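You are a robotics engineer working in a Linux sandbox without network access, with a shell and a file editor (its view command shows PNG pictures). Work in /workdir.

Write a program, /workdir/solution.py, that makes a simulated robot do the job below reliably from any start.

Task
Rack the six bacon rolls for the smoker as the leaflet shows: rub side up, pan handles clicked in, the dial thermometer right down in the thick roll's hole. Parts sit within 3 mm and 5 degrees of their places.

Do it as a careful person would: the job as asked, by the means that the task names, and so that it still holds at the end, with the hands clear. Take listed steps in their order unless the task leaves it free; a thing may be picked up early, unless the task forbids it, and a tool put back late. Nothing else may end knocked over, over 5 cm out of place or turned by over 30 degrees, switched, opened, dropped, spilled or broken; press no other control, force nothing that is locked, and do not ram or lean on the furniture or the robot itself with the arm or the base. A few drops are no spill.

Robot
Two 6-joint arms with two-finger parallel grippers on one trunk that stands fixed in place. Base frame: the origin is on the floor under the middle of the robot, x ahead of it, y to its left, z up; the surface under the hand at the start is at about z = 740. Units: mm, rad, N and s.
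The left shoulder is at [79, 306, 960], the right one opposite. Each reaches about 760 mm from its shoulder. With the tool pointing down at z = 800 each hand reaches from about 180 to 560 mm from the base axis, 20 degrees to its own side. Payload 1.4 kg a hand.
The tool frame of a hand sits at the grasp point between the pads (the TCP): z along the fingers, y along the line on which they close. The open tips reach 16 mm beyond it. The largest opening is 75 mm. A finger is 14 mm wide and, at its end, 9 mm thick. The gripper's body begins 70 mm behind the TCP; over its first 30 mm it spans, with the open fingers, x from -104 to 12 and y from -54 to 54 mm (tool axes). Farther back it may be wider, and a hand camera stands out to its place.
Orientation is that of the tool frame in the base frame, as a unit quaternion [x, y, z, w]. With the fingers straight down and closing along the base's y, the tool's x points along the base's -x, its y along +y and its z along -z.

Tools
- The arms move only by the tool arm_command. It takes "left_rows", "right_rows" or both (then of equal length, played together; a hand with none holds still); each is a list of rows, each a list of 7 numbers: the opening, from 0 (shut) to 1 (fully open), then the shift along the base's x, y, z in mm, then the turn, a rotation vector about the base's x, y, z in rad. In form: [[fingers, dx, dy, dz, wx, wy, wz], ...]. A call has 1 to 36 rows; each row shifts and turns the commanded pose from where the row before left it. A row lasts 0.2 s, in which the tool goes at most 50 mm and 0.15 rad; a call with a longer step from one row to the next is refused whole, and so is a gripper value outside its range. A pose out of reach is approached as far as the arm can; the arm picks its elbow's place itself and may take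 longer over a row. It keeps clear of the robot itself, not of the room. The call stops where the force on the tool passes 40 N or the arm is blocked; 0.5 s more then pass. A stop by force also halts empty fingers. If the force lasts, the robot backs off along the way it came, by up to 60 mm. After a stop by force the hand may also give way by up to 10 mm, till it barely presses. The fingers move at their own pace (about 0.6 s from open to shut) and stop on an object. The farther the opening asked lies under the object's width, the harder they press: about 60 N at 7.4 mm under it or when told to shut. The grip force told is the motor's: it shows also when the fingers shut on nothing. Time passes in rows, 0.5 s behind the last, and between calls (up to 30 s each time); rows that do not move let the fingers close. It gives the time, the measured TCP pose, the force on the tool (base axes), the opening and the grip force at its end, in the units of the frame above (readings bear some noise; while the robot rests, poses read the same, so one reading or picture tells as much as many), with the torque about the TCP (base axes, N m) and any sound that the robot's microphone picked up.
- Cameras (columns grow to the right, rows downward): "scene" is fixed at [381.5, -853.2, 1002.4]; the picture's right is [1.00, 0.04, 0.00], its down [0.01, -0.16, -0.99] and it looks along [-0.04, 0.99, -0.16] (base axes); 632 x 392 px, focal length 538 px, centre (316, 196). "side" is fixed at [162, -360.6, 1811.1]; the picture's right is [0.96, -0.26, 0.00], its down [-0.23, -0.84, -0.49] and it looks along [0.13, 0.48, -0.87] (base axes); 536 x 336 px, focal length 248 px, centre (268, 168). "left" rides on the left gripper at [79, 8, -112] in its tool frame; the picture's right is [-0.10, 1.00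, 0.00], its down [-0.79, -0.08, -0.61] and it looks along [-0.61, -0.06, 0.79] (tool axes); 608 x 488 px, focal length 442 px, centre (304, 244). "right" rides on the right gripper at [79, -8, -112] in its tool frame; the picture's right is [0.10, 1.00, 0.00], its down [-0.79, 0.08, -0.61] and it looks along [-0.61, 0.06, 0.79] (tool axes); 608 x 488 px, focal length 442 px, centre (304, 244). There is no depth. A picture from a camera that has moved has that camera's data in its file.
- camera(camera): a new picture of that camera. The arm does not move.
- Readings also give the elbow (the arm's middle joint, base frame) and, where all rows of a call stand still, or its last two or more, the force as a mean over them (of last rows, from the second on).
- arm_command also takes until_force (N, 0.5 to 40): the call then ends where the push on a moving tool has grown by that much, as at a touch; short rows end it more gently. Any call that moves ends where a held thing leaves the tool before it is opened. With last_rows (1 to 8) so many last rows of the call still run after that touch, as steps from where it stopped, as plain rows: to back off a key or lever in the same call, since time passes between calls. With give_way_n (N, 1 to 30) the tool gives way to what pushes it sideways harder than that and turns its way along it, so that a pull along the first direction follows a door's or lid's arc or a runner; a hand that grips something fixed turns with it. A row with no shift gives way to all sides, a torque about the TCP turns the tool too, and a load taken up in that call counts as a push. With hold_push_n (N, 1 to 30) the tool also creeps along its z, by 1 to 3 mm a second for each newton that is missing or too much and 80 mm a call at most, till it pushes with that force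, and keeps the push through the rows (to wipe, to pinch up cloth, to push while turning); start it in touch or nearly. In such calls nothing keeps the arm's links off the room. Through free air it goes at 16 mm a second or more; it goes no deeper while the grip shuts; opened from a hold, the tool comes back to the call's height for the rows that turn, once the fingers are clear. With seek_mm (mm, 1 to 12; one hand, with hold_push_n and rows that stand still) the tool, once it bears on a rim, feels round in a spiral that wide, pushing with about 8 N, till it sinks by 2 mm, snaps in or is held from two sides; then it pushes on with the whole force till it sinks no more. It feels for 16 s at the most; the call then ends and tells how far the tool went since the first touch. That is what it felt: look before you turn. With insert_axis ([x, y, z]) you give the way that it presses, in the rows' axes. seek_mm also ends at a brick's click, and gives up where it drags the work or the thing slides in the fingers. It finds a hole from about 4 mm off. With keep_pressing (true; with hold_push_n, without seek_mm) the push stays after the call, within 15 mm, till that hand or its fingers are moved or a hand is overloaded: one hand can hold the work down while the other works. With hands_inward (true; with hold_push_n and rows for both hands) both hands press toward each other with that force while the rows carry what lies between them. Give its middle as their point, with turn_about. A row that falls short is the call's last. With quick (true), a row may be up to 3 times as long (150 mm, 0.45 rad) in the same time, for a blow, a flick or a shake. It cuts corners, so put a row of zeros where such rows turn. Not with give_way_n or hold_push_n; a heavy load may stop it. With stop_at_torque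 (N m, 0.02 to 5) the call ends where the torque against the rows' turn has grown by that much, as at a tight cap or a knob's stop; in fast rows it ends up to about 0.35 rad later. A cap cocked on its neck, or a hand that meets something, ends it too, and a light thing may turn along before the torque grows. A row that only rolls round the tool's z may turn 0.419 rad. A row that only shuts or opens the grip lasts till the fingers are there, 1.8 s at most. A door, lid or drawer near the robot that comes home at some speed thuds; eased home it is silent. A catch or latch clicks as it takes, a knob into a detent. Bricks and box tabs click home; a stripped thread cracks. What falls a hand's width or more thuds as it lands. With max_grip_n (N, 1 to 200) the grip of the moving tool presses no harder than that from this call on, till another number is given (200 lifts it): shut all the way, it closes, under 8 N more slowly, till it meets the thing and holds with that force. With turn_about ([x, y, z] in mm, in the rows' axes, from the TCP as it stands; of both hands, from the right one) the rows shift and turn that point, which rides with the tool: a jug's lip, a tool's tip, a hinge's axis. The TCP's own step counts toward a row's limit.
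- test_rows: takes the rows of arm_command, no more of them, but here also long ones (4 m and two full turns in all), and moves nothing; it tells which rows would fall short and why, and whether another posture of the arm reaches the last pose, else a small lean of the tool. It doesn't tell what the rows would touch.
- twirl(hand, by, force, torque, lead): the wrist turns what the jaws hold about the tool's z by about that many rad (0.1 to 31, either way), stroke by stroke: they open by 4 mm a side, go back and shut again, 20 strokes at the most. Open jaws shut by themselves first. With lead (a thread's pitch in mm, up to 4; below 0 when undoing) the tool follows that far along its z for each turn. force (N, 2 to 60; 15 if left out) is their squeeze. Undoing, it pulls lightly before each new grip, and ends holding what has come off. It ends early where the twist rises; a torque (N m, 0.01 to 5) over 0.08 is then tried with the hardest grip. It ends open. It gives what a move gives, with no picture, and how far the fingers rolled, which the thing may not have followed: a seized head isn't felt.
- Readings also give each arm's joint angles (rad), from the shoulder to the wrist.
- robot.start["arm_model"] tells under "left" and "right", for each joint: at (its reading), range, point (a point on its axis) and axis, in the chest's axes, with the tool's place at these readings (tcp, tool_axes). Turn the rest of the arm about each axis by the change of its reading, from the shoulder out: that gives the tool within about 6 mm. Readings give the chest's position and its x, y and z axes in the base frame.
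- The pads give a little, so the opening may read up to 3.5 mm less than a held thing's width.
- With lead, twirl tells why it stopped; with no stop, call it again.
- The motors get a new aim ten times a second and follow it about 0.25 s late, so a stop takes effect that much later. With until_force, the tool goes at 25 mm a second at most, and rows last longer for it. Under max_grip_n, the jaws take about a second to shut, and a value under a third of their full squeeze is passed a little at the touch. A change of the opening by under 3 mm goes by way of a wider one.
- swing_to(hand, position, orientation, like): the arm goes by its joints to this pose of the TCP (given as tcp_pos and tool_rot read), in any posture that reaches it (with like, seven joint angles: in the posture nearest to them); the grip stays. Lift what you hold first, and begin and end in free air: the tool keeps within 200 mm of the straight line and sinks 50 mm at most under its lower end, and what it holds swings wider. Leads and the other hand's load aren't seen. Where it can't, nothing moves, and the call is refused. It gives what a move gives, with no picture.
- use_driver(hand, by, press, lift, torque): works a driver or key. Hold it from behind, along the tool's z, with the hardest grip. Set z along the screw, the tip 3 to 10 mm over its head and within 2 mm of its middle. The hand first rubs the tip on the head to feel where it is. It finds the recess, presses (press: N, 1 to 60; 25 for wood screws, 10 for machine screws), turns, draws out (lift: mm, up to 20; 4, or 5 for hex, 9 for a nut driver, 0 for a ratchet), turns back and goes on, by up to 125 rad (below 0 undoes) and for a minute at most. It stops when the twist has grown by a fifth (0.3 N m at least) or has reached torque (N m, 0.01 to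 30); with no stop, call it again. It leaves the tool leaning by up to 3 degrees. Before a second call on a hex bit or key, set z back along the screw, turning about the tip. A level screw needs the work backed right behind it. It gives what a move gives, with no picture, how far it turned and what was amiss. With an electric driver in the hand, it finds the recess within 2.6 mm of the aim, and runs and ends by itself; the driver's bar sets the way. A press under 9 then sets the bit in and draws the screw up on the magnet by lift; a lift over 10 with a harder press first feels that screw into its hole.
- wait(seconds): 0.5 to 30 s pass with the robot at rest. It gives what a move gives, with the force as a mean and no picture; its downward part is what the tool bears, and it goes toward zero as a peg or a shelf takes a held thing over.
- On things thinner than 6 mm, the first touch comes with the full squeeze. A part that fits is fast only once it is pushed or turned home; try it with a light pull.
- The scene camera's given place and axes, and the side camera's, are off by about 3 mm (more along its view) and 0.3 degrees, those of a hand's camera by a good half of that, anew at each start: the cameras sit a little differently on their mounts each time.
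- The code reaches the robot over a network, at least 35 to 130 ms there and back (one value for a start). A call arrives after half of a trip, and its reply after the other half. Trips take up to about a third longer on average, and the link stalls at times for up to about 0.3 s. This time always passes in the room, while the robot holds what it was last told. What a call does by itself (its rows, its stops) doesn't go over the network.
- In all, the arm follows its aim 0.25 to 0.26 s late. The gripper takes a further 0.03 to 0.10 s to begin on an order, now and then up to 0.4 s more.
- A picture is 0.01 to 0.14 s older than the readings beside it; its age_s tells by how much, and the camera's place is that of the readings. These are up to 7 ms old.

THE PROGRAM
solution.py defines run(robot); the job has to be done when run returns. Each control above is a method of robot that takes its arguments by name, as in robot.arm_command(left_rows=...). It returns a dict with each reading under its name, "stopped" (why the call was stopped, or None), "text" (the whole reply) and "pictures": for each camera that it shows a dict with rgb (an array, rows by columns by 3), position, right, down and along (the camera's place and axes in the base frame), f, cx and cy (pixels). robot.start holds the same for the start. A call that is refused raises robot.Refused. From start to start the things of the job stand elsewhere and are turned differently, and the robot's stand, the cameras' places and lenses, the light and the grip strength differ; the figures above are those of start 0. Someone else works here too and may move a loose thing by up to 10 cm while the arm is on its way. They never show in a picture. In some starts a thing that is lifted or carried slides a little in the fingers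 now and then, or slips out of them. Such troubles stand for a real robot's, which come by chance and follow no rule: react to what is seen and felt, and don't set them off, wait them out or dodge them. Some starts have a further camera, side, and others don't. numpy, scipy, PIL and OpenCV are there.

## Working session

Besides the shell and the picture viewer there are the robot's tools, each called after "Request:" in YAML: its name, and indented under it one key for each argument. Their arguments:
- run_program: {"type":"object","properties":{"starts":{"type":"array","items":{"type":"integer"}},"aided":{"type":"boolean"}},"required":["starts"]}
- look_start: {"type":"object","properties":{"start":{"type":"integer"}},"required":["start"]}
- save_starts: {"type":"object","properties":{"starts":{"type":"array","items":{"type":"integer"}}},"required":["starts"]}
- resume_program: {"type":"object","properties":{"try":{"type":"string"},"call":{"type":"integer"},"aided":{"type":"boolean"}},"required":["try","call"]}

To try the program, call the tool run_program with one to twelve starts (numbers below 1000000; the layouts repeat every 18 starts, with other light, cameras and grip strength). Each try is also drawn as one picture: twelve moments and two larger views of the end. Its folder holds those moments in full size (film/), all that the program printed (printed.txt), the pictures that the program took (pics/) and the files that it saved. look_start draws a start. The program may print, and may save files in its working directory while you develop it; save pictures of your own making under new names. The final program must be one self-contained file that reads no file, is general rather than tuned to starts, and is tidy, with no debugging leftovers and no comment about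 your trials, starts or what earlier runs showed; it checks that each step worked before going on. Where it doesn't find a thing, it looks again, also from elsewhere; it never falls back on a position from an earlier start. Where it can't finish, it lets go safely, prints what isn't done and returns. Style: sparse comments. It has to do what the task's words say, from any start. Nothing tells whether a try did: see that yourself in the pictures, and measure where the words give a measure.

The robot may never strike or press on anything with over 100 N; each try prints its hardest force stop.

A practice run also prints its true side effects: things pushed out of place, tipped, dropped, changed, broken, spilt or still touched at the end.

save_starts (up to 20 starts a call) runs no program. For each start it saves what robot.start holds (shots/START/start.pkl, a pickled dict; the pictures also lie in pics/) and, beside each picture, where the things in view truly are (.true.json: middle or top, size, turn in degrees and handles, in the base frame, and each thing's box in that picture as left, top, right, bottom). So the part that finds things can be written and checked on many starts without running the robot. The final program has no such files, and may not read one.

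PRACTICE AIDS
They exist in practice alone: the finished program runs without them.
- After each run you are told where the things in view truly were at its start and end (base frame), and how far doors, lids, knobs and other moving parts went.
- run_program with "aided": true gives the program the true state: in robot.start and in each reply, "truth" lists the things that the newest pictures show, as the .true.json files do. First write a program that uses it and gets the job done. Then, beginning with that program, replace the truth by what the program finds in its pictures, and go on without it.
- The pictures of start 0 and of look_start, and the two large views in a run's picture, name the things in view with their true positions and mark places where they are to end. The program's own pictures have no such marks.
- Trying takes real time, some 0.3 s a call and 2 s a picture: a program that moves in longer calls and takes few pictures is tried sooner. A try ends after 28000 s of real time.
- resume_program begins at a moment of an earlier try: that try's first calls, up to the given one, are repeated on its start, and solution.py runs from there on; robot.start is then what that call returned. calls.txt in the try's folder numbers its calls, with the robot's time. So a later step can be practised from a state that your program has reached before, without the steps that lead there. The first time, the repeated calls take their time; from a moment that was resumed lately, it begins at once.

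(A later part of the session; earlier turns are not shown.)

```bash
cd /workdir && cat src/g_job.py
```

```text
# ---------------------------------------------------------------- picking and placing

class Worker(Hands):
    def locate(self, thing):
        """Looks at a thing from other sides, and searches for it if it is not there."""
        before, last = [], thing.pose
        for _ in range(2):
            if thing.lost or self.look_at(thing, before):
                break
        else:
            thing.lost = True
        if thing.lost:
            self.search(last[:3, 3], kin(thing.shape))

    def approach(self, hand, goal, *things):
        """Travels to goal() and makes sure that the things which it rests on are still there."""
        first = goal()
        self.travel(hand, first)
        seen = self.see(hand)
        found = any(seen.get(thing) for thing in things)
        if not found:
            self.locate(things[0])
        far, angle = gap(first, goal())
        if any(t.lost for t in self.world.things) and not self.world.held(hand):
            raise Mishap("something has moved")
        if far > 20 or angle > .2:
            raise Mishap(f"the {things[0].shape.name} has moved")
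        if not found:
            self.travel(hand, goal())
            self.see(hand)

    def watch(self, hand, thing):
        if self.see(hand).get(thing) is False:
            thing.lost = True
            raise Mishap(f"the {thing.shape.name} is gone")

    def way_in(self, thing, hand, tool, width):
        """The opening, and the direction in the tool frame, that leave the fingers most room."""
        world, openings = self.world, open_for(width, np.array([14, 11, 8]))
        clear = world.clearance(apply(tool, [hand_points(hand, o) for o in openings]), thing)
        opening = openings[np.minimum(clear, 3).round().argmax()]
        ways = ry(np.radians([0, 12, -12, 24, -24]))[:, :3, 2]
        tools = tool @ pose(p=np.linspace(-10 * ways, -RUN_UP * ways, 7))
        clear = world.clearance(apply(tools.reshape(-1, 4, 4), hand_points(hand, opening)))
        room = np.minimum(clear, 8).reshape(7, -1).sum(0) - 4 * abs(ways[:, 0])
        q = world.joints_for(hand, tools[-1])
        fair = (joint_room(q) > min(joint_room(q[0]), .1) - .02) & allowed(hand, q)
        return opening, ways[np.where(fair, room, -np.inf).argmax()]

    def pick(self, thing, hand, grasp, width):
        world, shape = self.world, thing.shape
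        opening, way = self.way_in(thing, hand, thing.pose @ grasp, width)
        self.fingers[hand] = opening / FULL_OPENING
        self.last_goal = hand, thing.pose @ grasp
        self.approach(hand, lambda: thing.pose @ grasp @ pose(p=-RUN_UP * way), thing)
        for distance in (25, 0):
            self.settle(hand, thing.pose @ grasp @ pose(p=-distance * way), 2)
            self.watch(hand, thing)
        self.settle(hand, thing.pose @ grasp, 1.2)
        self.set_fingers(hand, 0, max_grip_n=shape.squeeze)
        if abs(self.width(hand) + 1.5 - width) > 3 + width / 6:
            self.set_fingers(hand, opening)
            thing.lost = True
            raise Mishap(f"missed the {shape.name}")
        up = thing.pose[:3, 2] if shape.plugs and thing.pose[2, 2] > .9 else np.array(UP)
        world.hand_over(thing, hand)
        thing.width = self.width(hand)
        if self.move(hand, pose(p=lift(shape) * up) @ world.tool(hand), pace=6):
            raise Mishap(f"the {shape.name} is caught")
        A = adjoint(inv(world.in_tool(thing)))
        world.loosen(thing, A @ CLOSING @ A.T)
        self.see(hand)

    def tool_over(self, thing, place, height):
        return place.pose(height) @ inv(self.world.in_tool(thing))

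    def off(self, thing, place):
        """How far the thing's feet are beside their place, and how far above it."""
        miss = apply(inv(place.anchor.pose) @ self.world.where(thing), place.feet(thing.shape))
        miss -= apply(place.offset, place.feet(thing.shape))
        return norm(miss[:, :2]).max(), miss[:, 2].mean()

    def line_up(self, thing, place, height, tolerance):
        for _ in range(3):
            feet = apply(self.world.in_tool(thing), place.feet(thing.shape))
            self.settle(thing.holder, self.tool_over(thing, place, height), .8 * tolerance, feet)
            self.watch(thing.holder, place.anchor)
            aside, above = self.off(thing, place)
            if aside < tolerance and abs(above - height) < 2.5:
                return

    def lower(self, thing, place, height):
        """Goes down without correcting for what stops it. Gives the height that it got to."""
        self.move(thing.holder, self.tool_over(thing, place, height), pace=3, touching=True)
        return self.off(thing, place)[1]

    def lay(self, thing, place):
        """Brings a thing to just over its place, so that it drags nothing; True if it is there."""
        self.line_up(thing, place, thing.shape.depth + 4 if thing.shape is RACK else 9, 2.5)
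        self.line_up(thing, place, 2, 1.2 if place.final else 2.5)
        return self.off(thing, place)[1] < 6

    def plug(self, thing, place):
        """Pushes a thing's pins right down into their holes; True if that worked."""
        depth = thing.shape.depth + place.deeper
        for _ in range(3):
            self.line_up(thing, place, depth + 4, 1)
            self.sounds.clear()
            if self.lower(thing, place, depth - 8) < depth - 3.5:
                for push in (-5, -9, -13):
                    down = push + 2.5 < self.lower(thing, place, push) < 1.5
                    if self.clicked() if thing.shape is HANDLE else down:
                        return True
            self.move(thing.holder, self.tool_over(thing, place, depth + 8), pace=4)
            self.world.loosen(thing, self.world.slack(thing, 1))
            self.see(thing.holder)
        return False

    def clicked(self):
        return self.sounds[-1:] == ["snap"]

    def put(self, thing, place, *landmarks):
        world, shape, hand = self.world, thing.shape, thing.holder
        world.loosen(thing, world.slack(thing, .15))
        self.last_goal = hand, self.tool_over(thing, place, 0)
        self.approach(hand, lambda: self.tool_over(thing, place, shape.depth + place.deeper + 30),
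                      place.anchor, *landmarks)
        if not (self.plug if shape.plugs and place.offset[2, 2] > .9 else self.lay)(thing, place):
            raise Mishap(f"the {shape.name} does not go down")
        self.let_go(hand)
        if place.final and not shape.plugs:
            world.rests(thing, place.anchor, place.offset[2, 3])

    def let_go(self, hand):
        thing, tool = self.world.held(hand), self.world.tool(hand)
        self.world.hand_over(thing, None)
        self.set_fingers(hand, max(self.width(hand) + 9, 36))
        self.move(hand, tool @ shift(z=-60), pace=8)
        self.world.loosen(thing, self.world.slack(thing, .7))
        thing.lost = thing.shape in ROLLS and thing.pose[2, 2] < .95
        if not self.see(hand).get(thing):
            self.locate(thing)

    def back_off(self):
        if self.last_goal:
            self.world.sore[self.last_goal[0]].append(self.last_goal[1])
        self.last_goal = None
        for hand in SIDE.keys() - self.parked:
            tool = self.world.tool(hand)
            if tool[2, 3] < TABLE + 150:
                with suppress(Mishap):
                    away = shift(z=40) @ tool if self.world.held(hand) else tool @ shift(z=-50)
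                    self.move(hand, away, pace=8)


# ---------------------------------------------------------------- the job

@dataclass(eq=False)
class Slot:
    name: str
    shape: Shape
    offset: np.ndarray          # in the pan, or for the thermometer in the thick roll
    on: "Slot" = None


ROW = 60.4
FAR_RACK = Slot("far rack", RACK, shift(ROW, 0, PAN_FLOOR))
NEAR_RACK = Slot("near rack", RACK, shift(-ROW, 0, PAN_FLOOR))
THICK_ROLL = Slot("thick roll", THICK, shift(-ROW, 0, 41), NEAR_RACK)
STEPS = [[FAR_RACK, NEAR_RACK],
         [Slot("far right roll", SLIM, shift(ROW, -78, 36), FAR_RACK),
          Slot("far middle roll", SLIM, shift(ROW, 0, 36), FAR_RACK),
          Slot("far left roll", SLIM, shift(ROW, 78, 36), FAR_RACK),
          Slot("near right roll", SLIM, shift(-ROW, -78, 36), NEAR_RACK),
          Slot("near left roll", SLIM, shift(-ROW, 78, 36), NEAR_RACK)],
         [THICK_ROLL],
         [Slot("thermometer", THERMOMETER, shift(z=HOLE_TOP + 81 - THERMOMETER.depth), THICK_ROLL)],
         [Slot("left handle", HANDLE, shift(0, 139, 8 + GRIP)),
          Slot("right handle", HANDLE, shift(0, -139, 8 + GRIP))]]
SLOTS = sum(STEPS, [])


class Job(Worker):
    def __init__(self, robot):
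        super().__init__(robot)
        self.done, self.tries = {}, Counter()

    @property
    def pan(self):
        return self.world.all(PAN)[0]

    def survey(self):
        world = self.world
        for hand in SIDE:
            self.park(hand)
        self.search(np.array([420, 0]), [PAN])
        self.face_pan()
        # The table begins before the pan, and the leaflet leans back behind it.
        world.edge = self.pan.pose[0, 3] - 215
        world.fences.append((np.array([[100, 0, 150, 100, 380, 150, 0]], float),
                             shift(*self.pan.pose[:2, 3], TABLE) @ shift(200) @ ry(.45)))
        for hand, wanted in (("left", (ROLLS, [THERMOMETER], [MEAT_BOARD])),
                             ("right", ([RACK], [HANDLE], [RACK_BOARD]))):
            self.calibrate(hand)
            self.search(self.pan.pose[:2, 3] + (0, 330 * SIDE[hand]), *wanted)

    def calibrate(self, hand):
        """Learns an arm's errors from how the pan looks."""
        before, matched = [], 0
        while matched < 2 and len(before) < 8:
            matched += bool(self.look_at(self.pan, before, [PAN], hands=[hand]))
        self.face_pan()

    def face_pan(self):
        if self.pan.pose[0, 0] < 0:
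            self.world.reframe(self.pan, rz(np.pi))

    def find_lost(self):
        """Searches for what has been moved. What was in the pan has gone along with it."""
        world, pan = self.world, self.pan
        if pan.lost or any(t.lost for t in self.done.values()):
            old = pan.pose
            self.locate(pan)
            self.face_pan()
            if gap(old, pan.pose)[0] > 8:
                for thing in self.done.values():
                    if thing.lost or self.miss(thing, self.slot_of(thing)) > 2:
                        world.reset(thing, pan.pose @ inv(old) @ thing.pose, world.slack(thing, 3))
        for thing in world.things:
            if thing.lost:
                self.locate(thing)
        self.face_pan()

    def slot_of(self, thing):
        return next(slot for slot in self.done if self.done[slot] is thing)

    def targets(self, slot, final=True):
        if slot.shape is THERMOMETER:
            roll, = self.world.all(THICK)
            return [Place(roll, slot.offset @ M, final) for M in rz(degrees(0, 345, 15))]
        offset = slot.offset
        if slot.on in self.done:
            # A roll goes halfway between its place in the pan and its place on the rack.
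            rack = inv(self.pan.pose) @ self.done[slot.on].pose
            cradle = rack @ (0, offset[1, 3] * np.sign(rack[1, 1]), 0, 1)
            offset = shift(*np.clip(cradle - offset[:, 3], -4, 4)[:2] / 2) @ offset
        return [Place(self.pan, offset @ M, final) for M in HEADINGS[:1 + slot.shape.two_way]]

    def in_the_way(self, slot):
        """The loose things that reach into a slot, the farthest from it first."""
        M = self.targets(slot)[0].pose()
        points = apply(M, slot.shape.hull)
        things = [t for t in self.movable() if t not in self.done.values()
                  and box_distance(apply(inv(t.pose), points), t.shape.boxes).min() < 0]
        return sorted(things, key=lambda t: -gap(t.pose, M)[0])

    def fits(self, thing, slot):
        return thing.shape is slot.shape and all(t is thing for t in self.in_the_way(slot))

    def movable(self):
        return [t for t in self.world.things
                if t.shape.grasps is not None and not (t.holder or t.lost)]

    def rider(self, thing):
        """The topmost thing that lies on this one, if there is any."""
        reach = (*abs(thing.shape.hull).max(0)[:2] + 5, 140)
        above = [t for t in self.movable() if t.pose[2, 3] > thing.pose[2, 3] + 15
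                 and all(abs((inv(thing.pose) @ t.pose)[:3, 3]) < reach)]
        return not thing.shape.plugs and max(above, key=lambda t: t.pose[2, 3], default=None)

    def spare_places(self, thing, slot):
        """Where a thing can be set down, to be taken anew or by the other hand."""
        world, shape = self.world, thing.shape
        places = [place for other in SLOTS if shape.two_way and other is not slot
                  and other not in self.done and self.fits(thing, other)
                  for place in self.targets(other, final=False)]
        for board in world.all(RACK_BOARD if shape.two_way else MEAT_BOARD):
            if shape is HANDLE:
                other, = (t.pose[:3, 3] for t in world.all(HANDLE) if t is not thing)
                places += [Place(board, M)
                           for M in chain(pose(p=HANDLE_BLOCKS + (0, 0, GRIP - 22)), QUARTERS[1::2])
                           if norm(other - (board.pose @ M)[:3, 3]) > 60]
            elif shape is THERMOMETER:
                spins = rz(degrees(0, 330, 30))
                places += [Place(board, shift(*BLOCK[:2], 99) @ M, deeper=30) for M in spins]
                places += free_places(world, thing, board, ry(np.pi / 2) @ spins, cost=STEP_COST)
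            else:
                places += free_places(world, thing, board)
        return places

    def righting_places(self, thing):
        """Places at which a roll is more upright; from a small tilt it rolls back by itself."""
        stances = np.vstack([rx(degrees(-75, 75, 15)), ry(np.radians([90, -90]))])
        places = [place for board in self.world.all(MEAT_BOARD)
                  for place in free_places(self.world, thing, board, stances, drop=6)]
        for place in places:
            place.cost = 60 * max(np.arccos(place.offset[2, 2]) - .45, 0)
        return places

    def plan(self, thing, slot, choose):
        """The next move towards a slot, or with None to anywhere out of the way."""
        world = self.world
        if thing.shape in ROLLS and world.where(thing)[2, 2] < .7:
            return self.relay(thing, self.righting_places(thing), (), choose)
        if slot is None or not self.fits(thing, slot):
            return self.relay(thing, self.spare_places(thing, slot), (), choose)
        choice = choose(Plan(world, thing, self.targets(slot)))
        if choice[0] > 2 * STEP_COST:
            return self.relay(thing, self.targets(slot), self.spare_places(thing, slot), choose)
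        return choice

    def relay(self, thing, goals, stops, choose):
        """Plans with ever smaller margins till there is a way."""
        for leeway in range(3):
            choice = choose(Plan(self.world, thing, goals, stops, leeway))
            if choice[0] < np.inf:
                break
        return choice

    def miss(self, thing, slot):
        """How far a thing is off a slot, as a share of what is allowed."""
        places, M = self.targets(slot), self.world.where(thing)
        if slot.shape.plugs:
            aside, above = min(self.off(thing, place) for place in places)
            return max(aside / 7, abs(above) / 3.5)
        far, angle = gap(np.array([place.pose() for place in places]), M)
        return np.maximum(far / 3, angle / np.radians(5)).min()

    def in_place(self, thing, slot, limit):
        """Whether a thing sits well enough; in doubt, it is looked at from other sides."""
        limit, before = min(limit + .05 * self.tries[slot], 1.15), []
        while self.miss(thing, slot) > limit and len(before) < 2:
            if self.look_at(thing, before) is None:
                break
        return self.miss(thing, slot) < limit

    def take_one(self, things, slot):
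        """Picks up the thing that is the easiest to bring to the slot."""
        if len(things) > 1:
            things.sort(key=lambda t: Plan(self.world, t, self.targets(slot)).pick()[0])
        for thing in things:
            cost, *how = self.plan(thing, slot, Plan.pick)
            if cost < np.inf:
                self.done = {s: t for s, t in self.done.items() if t is not thing}
                return self.pick(thing, *how)
        self.tries[slot] += 3
        self.locate(things[0])
        raise Mishap(f"found no way to take the {things[0].shape.name}")

    def set_down(self, thing, slot):
        cost, place = self.plan(thing, slot, Plan.put)
        if cost == np.inf:
            cost, place = self.plan(thing, None, Plan.put)
        if cost == np.inf:
            raise Stuck(f"found no place for the {thing.shape.name}")
        landmarks = [t for t in self.world.things
                     if t is not thing and not t.lost and place.anchor.shape is not THICK
                     and (t in self.done.values()) == (place.anchor is self.pan)]
        self.put(thing, place, *landmarks)
        if place.final:
            if not self.in_place(thing, slot, .7) or thing.shape is HANDLE and not self.clicked():
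                raise Mishap("it does not sit right")
            self.done[slot] = thing
            if slot.on:
                self.check(slot.on, .95)

    def check(self, slot, limit):
        if not self.in_place(self.done[slot], slot, limit):
            print(f"{slot.name}: it is out of place")
            del self.done[slot]

    def work_on(self, slot):
        world = self.world
        self.find_lost()
        if self.tries[slot] % 5 == 4:
            for hand in SIDE:
                self.calibrate(hand)
            self.find_lost()
        if not any(t.holder for t in world.things):
            loose = [t for t in world.all(slot.shape) if t not in self.done.values()]
            in_pan = [t for t in loose if abs((inv(self.pan.pose) @ t.pose)[:2, 3]).max() < 160]
            things = self.in_the_way(slot)[:1] or in_pan or loose
            self.take_one([t for t in things if not self.rider(t)] or [self.rider(things[0])], slot)
        self.set_down(next(t for t in world.things if t.holder), slot)

    def inspect(self, step):
        """Looks over the work so far from both sides, and reopens the slots that are not right."""
        before = []
        for thing in self.done.values():
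            self.world.loosen(thing, self.world.slack(thing, .4))
        for hand in SIDE:
            self.look_at(self.pan, before, hands=[hand])
        self.find_lost()
        for slot in list(self.done):
            self.check(slot, .75 if slot in step else .95)

    def finish(self):
        for step in STEPS:
            slots, checked = SLOTS[:SLOTS.index(step[-1]) + 1], False
            while (slot := next((s for s in slots if s not in self.done), None)) or not checked:
                if self.tries[slot] >= 14:
                    raise Stuck("too many tries")
                try:
                    if slot:
                        self.work_on(slot)
                    else:
                        self.inspect(step)
                    checked = not slot
                except Mishap as mishap:
                    print(f"{slot.name if slot else 'check'}: {mishap}")
                    self.back_off()
                self.tries[slot] += 1

    def leave(self):
        """Sets down whatever is held, and takes the hands away."""
        for hand in SIDE:
            with suppress(Mishap, Stuck):
                if self.world.held(hand):
                    self.set_down(self.world.held(hand), None)
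            with suppress(Mishap, Stuck):
                if self.world.held(hand):
                    self.command(hand, np.tile((0, 0, -8, 0, 0, 0), (36, 1)), until_force=12)
                    self.let_go(hand)
        self.back_off()
        for hand in SIDE:
            with suppress(Mishap):
                self.park(hand)


def run(robot):
    job = Job(robot)
    try:
        job.survey()
        job.finish()
    except (Stuck, Mishap) as why:
        print(f"Stopped: {why}. Not done:", ", ".join(s.name for s in SLOTS if s not in job.done))
    job.leave()
```

```bash
cd /workdir && cat src/d_world.py
```

```text
# ---------------------------------------------------------------- what is known

# An arm's errors: joint offsets, joint sag, base shift, a part that changes with posture, and
# the camera's seat.
ARM_ERROR = np.hstack([[.05] * 6, 1e-4, [.015] * 4, 1e-4, [20] * 3, [.6] * 3, [.0025] * 3,
                       [1.8] * 3, [.004] * 3])
POSTURE_ERROR = np.arange(15, 21)
ARM_STATE = {"left": np.arange(27), "right": 27 + np.arange(27)}
SLIP = spread(2, .4, 2, .01, .06, .01)          # in the tool frame
CLOSING = spread(.6, 1.5, .6, .04, .015, .04)
SMOKER = np.array([(200, 900, 700, 400, 230, 260, 0)])
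HINTS = {RACK_BOARD: (HANDLE, chain(QUARTERS[1::2], pose(p=-HANDLE_BLOCKS))),
         HANDLE: (RACK_BOARD, chain(pose(p=HANDLE_BLOCKS), QUARTERS[1])),
         MEAT_BOARD: (THERMOMETER, chain(QUARTERS, shift(*-BLOCK))),
         THERMOMETER: (MEAT_BOARD, shift(*BLOCK)[None])}


@dataclass(eq=False)
class Thing:
    shape: Shape
    pose: np.ndarray            # in the base frame, or in the camera of the hand that holds it
    state: np.ndarray           # where its pose, and the bias of its matches, are in the filter
    bias_state: np.ndarray
    bias: np.ndarray = 0
    eye: np.ndarray = 0         # from where it was last seen, in its own frame
    holder: str = None
    width: float = 0            # of the fingers round it
    lost: bool = False
    doubts: int = 0             # looks since it was found lying oddly, till another view agrees


def turned(M):
    """Carries a covariance from a frame's parent axes into the frame's own."""
    return adjoint(pose(M[:3, :3].T))


class World:
    """A Kalman filter over both arms' errors and all things' poses."""

    def __init__(self):
        self.error = {hand: np.zeros(27) for hand in SIDE}
        self.P = spread(ARM_ERROR, ARM_ERROR)
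        self.joints, self.things, self.slopes = {}, [], {}
        self.fences = [(TRUNK, np.eye(4)), (SMOKER, np.eye(4))]
        self.edge = 100                             # of the table, at the robot's side
        self.sore = {hand: [] for hand in SIDE}     # tool poses at which something went wrong

    def all(self, *shapes):
        return [t for t in self.things if t.shape in shapes]

    def held(self, hand):
        return next((t for t in self.things if t.holder == hand), None)

    def fade(self, i, keep, sigma):
        self.P[i] *= keep
        self.P[:, i] *= keep
        self.P[i, i] += (1 - keep ** 2) * sigma ** 2

    def correct(self, step):
        for hand in SIDE:
            self.error[hand] += step[ARM_STATE[hand]]
        for thing in self.things:
            thing.pose = thing.pose @ twist(step[thing.state])
            thing.bias = thing.bias + step[thing.bias_state]

    def measure(self, model):
        """Takes in a measurement; model() gives its miss, slopes and covariance."""
        total = np.zeros(len(self.P))
        for _ in range(2):
            miss, J, R = model()
            K = np.linalg.solve(J @ self.P @ J.T + R, J @ self.P).T
            step = K @ (miss + J @ total) - total
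            total += step
            self.correct(step)
        self.P -= K @ J @ self.P
        self.P = (self.P + self.P.T) / 2

    def surprise(self, miss, J, R):
        return miss @ np.linalg.solve(J @ self.P @ J.T + R, miss)

    # the arms

    def moved(self, hand, q):
        if hand in self.joints:
            far, angle = gap(forward(hand, self.joints[hand]), forward(hand, q))
            keep = np.exp(-(far + 200 * angle) / 150)
            self.error[hand][POSTURE_ERROR] *= keep
            self.fade(ARM_STATE[hand][POSTURE_ERROR], keep, ARM_ERROR[POSTURE_ERROR])
        self.joints[hand] = q
        self.slopes.pop(hand, None)

    @staticmethod
    def levers(hand, q):
        heights = forward(hand, np.vstack([q, q + 1e-4 * np.eye(6)]))[:, 2, 3]
        return (heights[1:] - heights[0]) * 1e4 / 300

    def tool(self, hand, q=None, e=None):
        q = self.joints[hand] if q is None else q
        e = self.error[hand] if e is None else e
        true = q + e[..., :6] + e[..., 6:12] * self.levers(hand, q if q.ndim == 1 else q[0])
        return pose(p=e[..., 12:15]) @ forward(hand, true) @ twist(e[..., 15:21])

    def camera(self, hand, e=None):
        e = self.error[hand] if e is None else e
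        return self.tool(hand, e=e) @ twist(e[..., 21:]) @ CAMERA[hand]

    def camera_slopes(self, hand):
        if hand not in self.slopes:
            nudged = self.camera(hand, self.error[hand] + 1e-5 * np.eye(27))
            self.slopes[hand] = untwist(inv(self.camera(hand)) @ nudged).T * 1e5
        return self.slopes[hand]

    def sure_of(self, hand):
        """Whether pictures have told where this hand's camera points."""
        J, i = self.camera_slopes(hand)[3:], ARM_STATE[hand]
        return np.trace(J @ self.P[np.ix_(i, i)] @ J.T) < .07 ** 2

    def joints_for(self, hand, tool):
        """The readings at which the tool truly has this pose."""
        e = self.error[hand]
        true = backward(hand, pose(p=-e[12:15]) @ tool @ inv(twist(e[15:21])))
        q = true - e[:6]
        if q.ndim == 1:
            q = q - e[6:12] * self.levers(hand, np.maximum(q, JOINT_LOW))
        q[..., 2] = np.minimum(q[..., 2], true[..., 2] + .12)
        return q

    # the things

    def where(self, thing):
        return self.camera(thing.holder) @ thing.pose if thing.holder else thing.pose

    def in_tool(self, thing):
        return inv(self.tool(thing.holder)) @ self.where(thing)

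    def in_camera(self, thing, hand):
        """The thing's pose in a camera, and how that changes with the filter's state."""
        M = inv(self.camera(hand)) @ self.where(thing)
        J = np.zeros((6, len(self.P)))
        J[:, thing.state] = np.eye(6)
        J[:, ARM_STATE[hand]] -= adjoint(inv(M)) @ self.camera_slopes(hand)
        if thing.holder:
            J[:, ARM_STATE[thing.holder]] += (adjoint(inv(thing.pose))
                                              @ self.camera_slopes(thing.holder))
        return M, J

    def add(self, shape):
        self.things.append(Thing(shape, np.eye(4), *(len(self.P) + np.arange(12).reshape(2, 6))))
        self.P = np.pad(self.P, (0, 12))
        return self.things[-1]

    def reset(self, thing, M, covariance):
        self.fade(thing.state, 0, 0)
        self.fade(thing.bias_state, 0, 1)
        thing.pose, thing.bias, thing.lost = M, np.zeros(6), False
        self.loosen(thing, covariance)

    def reframe(self, thing, M):
        """Puts a thing's frame at M in its present frame."""
        F = np.eye(len(self.P))
        F[np.ix_(thing.state, thing.state)] = adjoint(inv(M))
        thing.pose, self.P = thing.pose @ M, F @ self.P @ F.T

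    def loosen(self, thing, covariance):
        self.P[np.ix_(thing.state, thing.state)] += covariance

    def slack(self, thing, size):
        """Covariance for having slipped in the fingers, or having been pushed."""
        if thing.holder:
            A = adjoint(inv(self.in_tool(thing)))
            return A @ SLIP @ A.T * size ** 2
        if thing.shape.grasps is None:
            return spread(2, 2, .01, 1e-4, 1e-4, .015) * size ** 2
        return spread(2, 2, 1, .08 if thing.shape in ROLLS else .04, .02, .03) * size ** 2

    def hand_over(self, thing, hand):
        """From now on the thing rides with this hand, or with None stays where it is."""
        arm, F = hand or thing.holder, np.eye(len(self.P))
        M = inv(self.camera(arm)) @ self.where(thing)
        F[np.ix_(thing.state, ARM_STATE[arm])] = ((-1 if hand else 1) * adjoint(inv(M))
                                                  @ self.camera_slopes(arm))
        self.P = F @ self.P @ F.T
        thing.pose, thing.holder = M if hand else self.where(thing), hand

    def compare(self, thing, hand, found):
        """A match's miss, slopes and noise. Most of its error lasts while the view does."""
        M, J = self.in_camera(thing, hand)
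        size = np.repeat([1, 50], 3)
        values, axes = np.linalg.eigh(found.covariance * np.outer(size, size))
        J[:, thing.bias_state] = L = axes * np.sqrt(2 * values) @ axes.T / size[:, None]
        return untwist(inv(M) @ found.pose) - L @ thing.bias, J, found.covariance / 2

    def update(self, thing, hand, found):
        self.measure(lambda: self.compare(thing, hand, found))

    def new_view(self, thing, M):
        eye = inv(M)[:3, 3]
        keep = np.exp(-2 * norm(eye - thing.eye) / norm(eye))
        thing.eye, thing.bias = eye, keep * thing.bias
        self.fade(thing.bias_state, keep, 1)

    def rests(self, thing, anchor, height):
        """Takes in that a thing rests at this height in the anchor's frame, if that can be so."""
        def model():
            hand = thing.holder or "left"
            (A, JA), (B, JB) = self.in_camera(anchor, hand), self.in_camera(thing, hand)
            M = inv(A) @ B
            J = M[2, :3] @ (JB - adjoint(inv(M)) @ JA)[:3]
            return np.array([height - M[2, 3]]), J[None], spread(.4)

        if self.surprise(*model()) < 12:
            self.measure(model)

    # pictures

    def blockers(self, camera, skip, *more):
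        bodies = [(t.shape.boxes, self.where(t)) for t in self.things
                  if t.shape.solid and not t.lost and t not in skip] + [(TRUNK, np.eye(4)), *more]
        frames = np.vstack([inv(M @ pose(p=boxes[:, :3])) for boxes, M in bodies])
        return frames @ camera, np.vstack([boxes[:, 3:6] for boxes, _ in bodies])

    def match(self, picture, thing, slack, least_share):
        M, J = self.in_camera(thing, picture.hand)
        S = J @ self.P @ J.T + spread([.4] * 3, [.004] * 3) + slack
        blockers = self.blockers(self.camera(picture.hand), [thing])
        return match(picture, thing.shape, M, S, blockers, least_share)

    def check_arm(self, picture, pan):
        """Trusts both an arm and the pan's place less if the pan fits best well off it."""
        i, doubt, slack = ARM_STATE[picture.hand], spread(.5 * ARM_ERROR), self.slack(pan, 4)
        J = self.in_camera(pan, picture.hand)[1][:, i]
        tight, free = (self.match(picture, pan, S, .5) for S in (0, slack + J @ doubt @ J.T))
        if tight and free and free.quality > max(tight.quality - .01, .8):
            miss, slopes, noise = self.compare(pan, picture.hand, free)
            if self.surprise(miss, slopes, noise + self.slack(pan, 1)) > 30:
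                self.P[np.ix_(i, i)] += doubt
                self.loosen(pan, slack)

    def refind(self, picture, thing):
        """Matches a thing ever farther from its pose. Rates it: 0 not in sight, over 1 there."""
        hand, shape, rating, best = picture.hand, thing.shape, 0, None
        for size in (0, 1, 3):
            slack = self.slack(thing, size)
            found = self.match(picture, thing, slack, .3 if size else shape.glimpse)
            if found is None:
                break
            miss, slopes, noise = self.compare(thing, hand, found)
            worth = max(found.quality - .025 * size / found.share, .01) / shape.good
            if self.surprise(miss, slopes, noise + slack) > 20:
                worth = min(worth, .7)
            if (worth > 1 or found.share > .5) and worth > rating + .06 * (rating > 1):
                rating, best = worth, (slack, found)
            if worth > 1.2 or worth > 1 and found.share < .5:
                break
        if rating > 1:
            self.loosen(thing, best[0])
            self.update(thing, hand, best[1])
            thing.doubts *= not best[1].telling
        return rating

    def track(self, picture):
        """Matches the known things. Gives for each one that the picture tells of if it was there."""
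        ratings = {}
        for thing in self.things:
            M = self.in_camera(thing, picture.hand)[0]
            if not thing.lost and picture.shows(apply(M, thing.shape.hull)).any():
                self.loosen(thing, self.slack(thing, .03))
                self.new_view(thing, M)
                if thing.shape is PAN:
                    self.check_arm(picture, thing)
                ratings[thing] = self.refind(picture, thing)
        seen = {t: bool(r > 1) for t, r in ratings.items() if r and not .72 < r <= 1}
        for thing in seen:
            if not thing.holder and (ratings[thing] < .65 or self.fenced(thing.pose[:3, 3])):
                thing.lost = any(seen.values())
        return seen

    def discover(self, picture, shapes, seen, thorough):
        """Searches a picture for things of these shapes, besides those seen in it."""
        hand, shape, sure = picture.hand, shapes[0], self.sure_of(picture.hand)

        def known():
            return [t for t in self.all(*shapes) if seen.get(t, sure and not t.lost)]

        def missing():
            return sum(s.count for s in shapes) - len(known())

        for k, rest in enumerate(shape.rests if thorough else shape.rests[:1]):
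            if not missing():
                return
            taken = [apply(self.where(t), t.shape.hull) for t in known()]
            hits = scan(picture, self.camera(hand), rest, taken, self.edge, missing() + 5)
            hints, hits = ([M for M in spots if not self.fenced(M[:3, 3] + (0, 0, TABLE + 30))]
                           for spots in (self.hints(shape) * (k == 0), hits))
            for hit in hints + hits[:missing() + 2]:
                best = missing() and self.examine(picture, shapes, k, hit)
                if best and not any(self.in_line(t, hand, best[3]) for t in known()):
                    thing = self.adopt(hand, seen, *best)
                    if thing:
                        seen[thing] = True
                        thing.doubts = max(thing.doubts, int(k > 0 or best[1][2, 2] < .9))

    def hints(self, shape):
        """Where a board, or what stands in its blocks, would be to judge by the other."""
        other, offsets = HINTS.get(shape, (None, None))
        return [shift(*M[:2, 3]) @ rz(np.arctan2(M[1, 0], M[0, 0]))
                for thing in self.all(other)[:1] for M in self.where(thing) @ offsets]

    def fenced(self, point):
        return any(box_distance(apply(inv(M), point[None]), boxes) < 3 for boxes, M in self.fences)

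    def overlap(self, thing, M):
        return norm(self.where(thing)[:3, 3] - M[:3, 3]) < 30

    def in_line(self, thing, hand, found):
        sight = unit(found.pose[:3, 3])
        return norm(np.cross(self.in_camera(thing, hand)[0][:3, 3], sight)) < 25

    def floats(self, thing):
        return self.clearance(apply(thing.pose, thing.shape.hull)[None], thing)[0] > 16

    def examine(self, picture, shapes, k, spot):
        """The best match among the shapes and their variants at a spot on the table."""
        hand, best, in_block = picture.hand, None, shapes[0] is THERMOMETER and not k
        least = .34 if in_block else .42 if shapes[0] in BOARDS else .6
        arm = self.P[np.ix_(ARM_STATE[hand], ARM_STATE[hand])]
        near = [t for t in self.all(*shapes) if self.overlap(t, spot @ shapes[0].rests[k].pose)]
        block = MEAT_BOARD.boxes[1:], spot @ shift(*-BLOCK[:2], TABLE)
        blockers = self.blockers(self.camera(hand), near, *[block] * in_block)
        for n, variant in enumerate(shapes[0].rests[k].variants):
            for shape in shapes:
                rest, sigma = shape.rests[k].pose, shape.rests[k].sigma
                M = spot @ rest @ variant
                A = turned(rest @ variant)
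                guess = inv(self.camera(hand)) @ M
                J = adjoint(inv(guess)) @ self.camera_slopes(hand)
                S = J @ arm @ J.T
                # The search has already told where in the picture it is.
                across = np.c_[guess[:2, :3], np.zeros((2, 3))] @ S
                S -= across.T @ np.linalg.solve(across[:, :3] @ guess[:2, :3].T + np.eye(2), across)
                found = match(picture, shape, guess, S + A @ spread(sigma) @ A.T, blockers,
                              least - (.25 if n and shape is RACK else .1))
                if (found and found.quality > (best[3].quality if best else shape.good + .07)
                        and (shape is RACK or found.share > least) and found.telling
                        and not (shape in ROLLS and wrong_roll(picture, shape, found.pose, blockers))):
                    free = spread(np.add(sigma, (40, 40, 0, 0, 0, .4)))
                    best = shape, M, A @ free @ A.T, found
            if n % 2 and best and best[3].quality > best[0].good + .18:
                break
        return best if best and best[3].share > least else None

    def adopt(self, hand, seen, shape, M, covariance, found):
        others = sorted((t for t in self.all(shape) if not seen.get(t) and not t.holder),
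                        key=lambda t: norm(t.pose[:3, 3] - M[:3, 3]))
        for thing, twin in itertools.product(others, HEADINGS[:1 + shape.two_way]):
            A = adjoint(twin)
            alike = Match(found.pose @ twin, A @ found.covariance @ A.T, found.quality, found.share)
            if not thing.lost and self.surprise(*self.compare(thing, hand, alike)) < 40:
                self.update(thing, hand, alike)
                return thing
        thing = next((t for t in others if t.lost or self.overlap(t, M)), None)
        if thing is None and len(self.all(shape)) < shape.count:
            thing = self.add(shape)
        if thing:
            self.reset(thing, M, covariance)
            self.update(thing, hand, found)
        return thing

    # room

    def clearance(self, points, *skip):
        """For each set of points, how far it keeps from everything (up to 30 mm)."""
        least = np.minimum(points[..., 2].min(-1) - TABLE, 30)
        bodies = [(t.shape.boxes, t.pose) for t in self.things
                  if not (t.holder or t.lost or t in skip)]
        which = np.repeat(np.arange(len(points)), points.shape[1])
        points = points.reshape(-1, 3)
        for boxes, M in bodies + self.fences:
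            local = apply(inv(M), points)
            near = np.all((local > (boxes[:, :3] - boxes[:, 3:6]).min(0) - 30)
                          & (local < (boxes[:, :3] + boxes[:, 3:6]).max(0) + 30), 1)
            np.minimum.at(least, which[near], box_distance(local[near], boxes))
        return least
```

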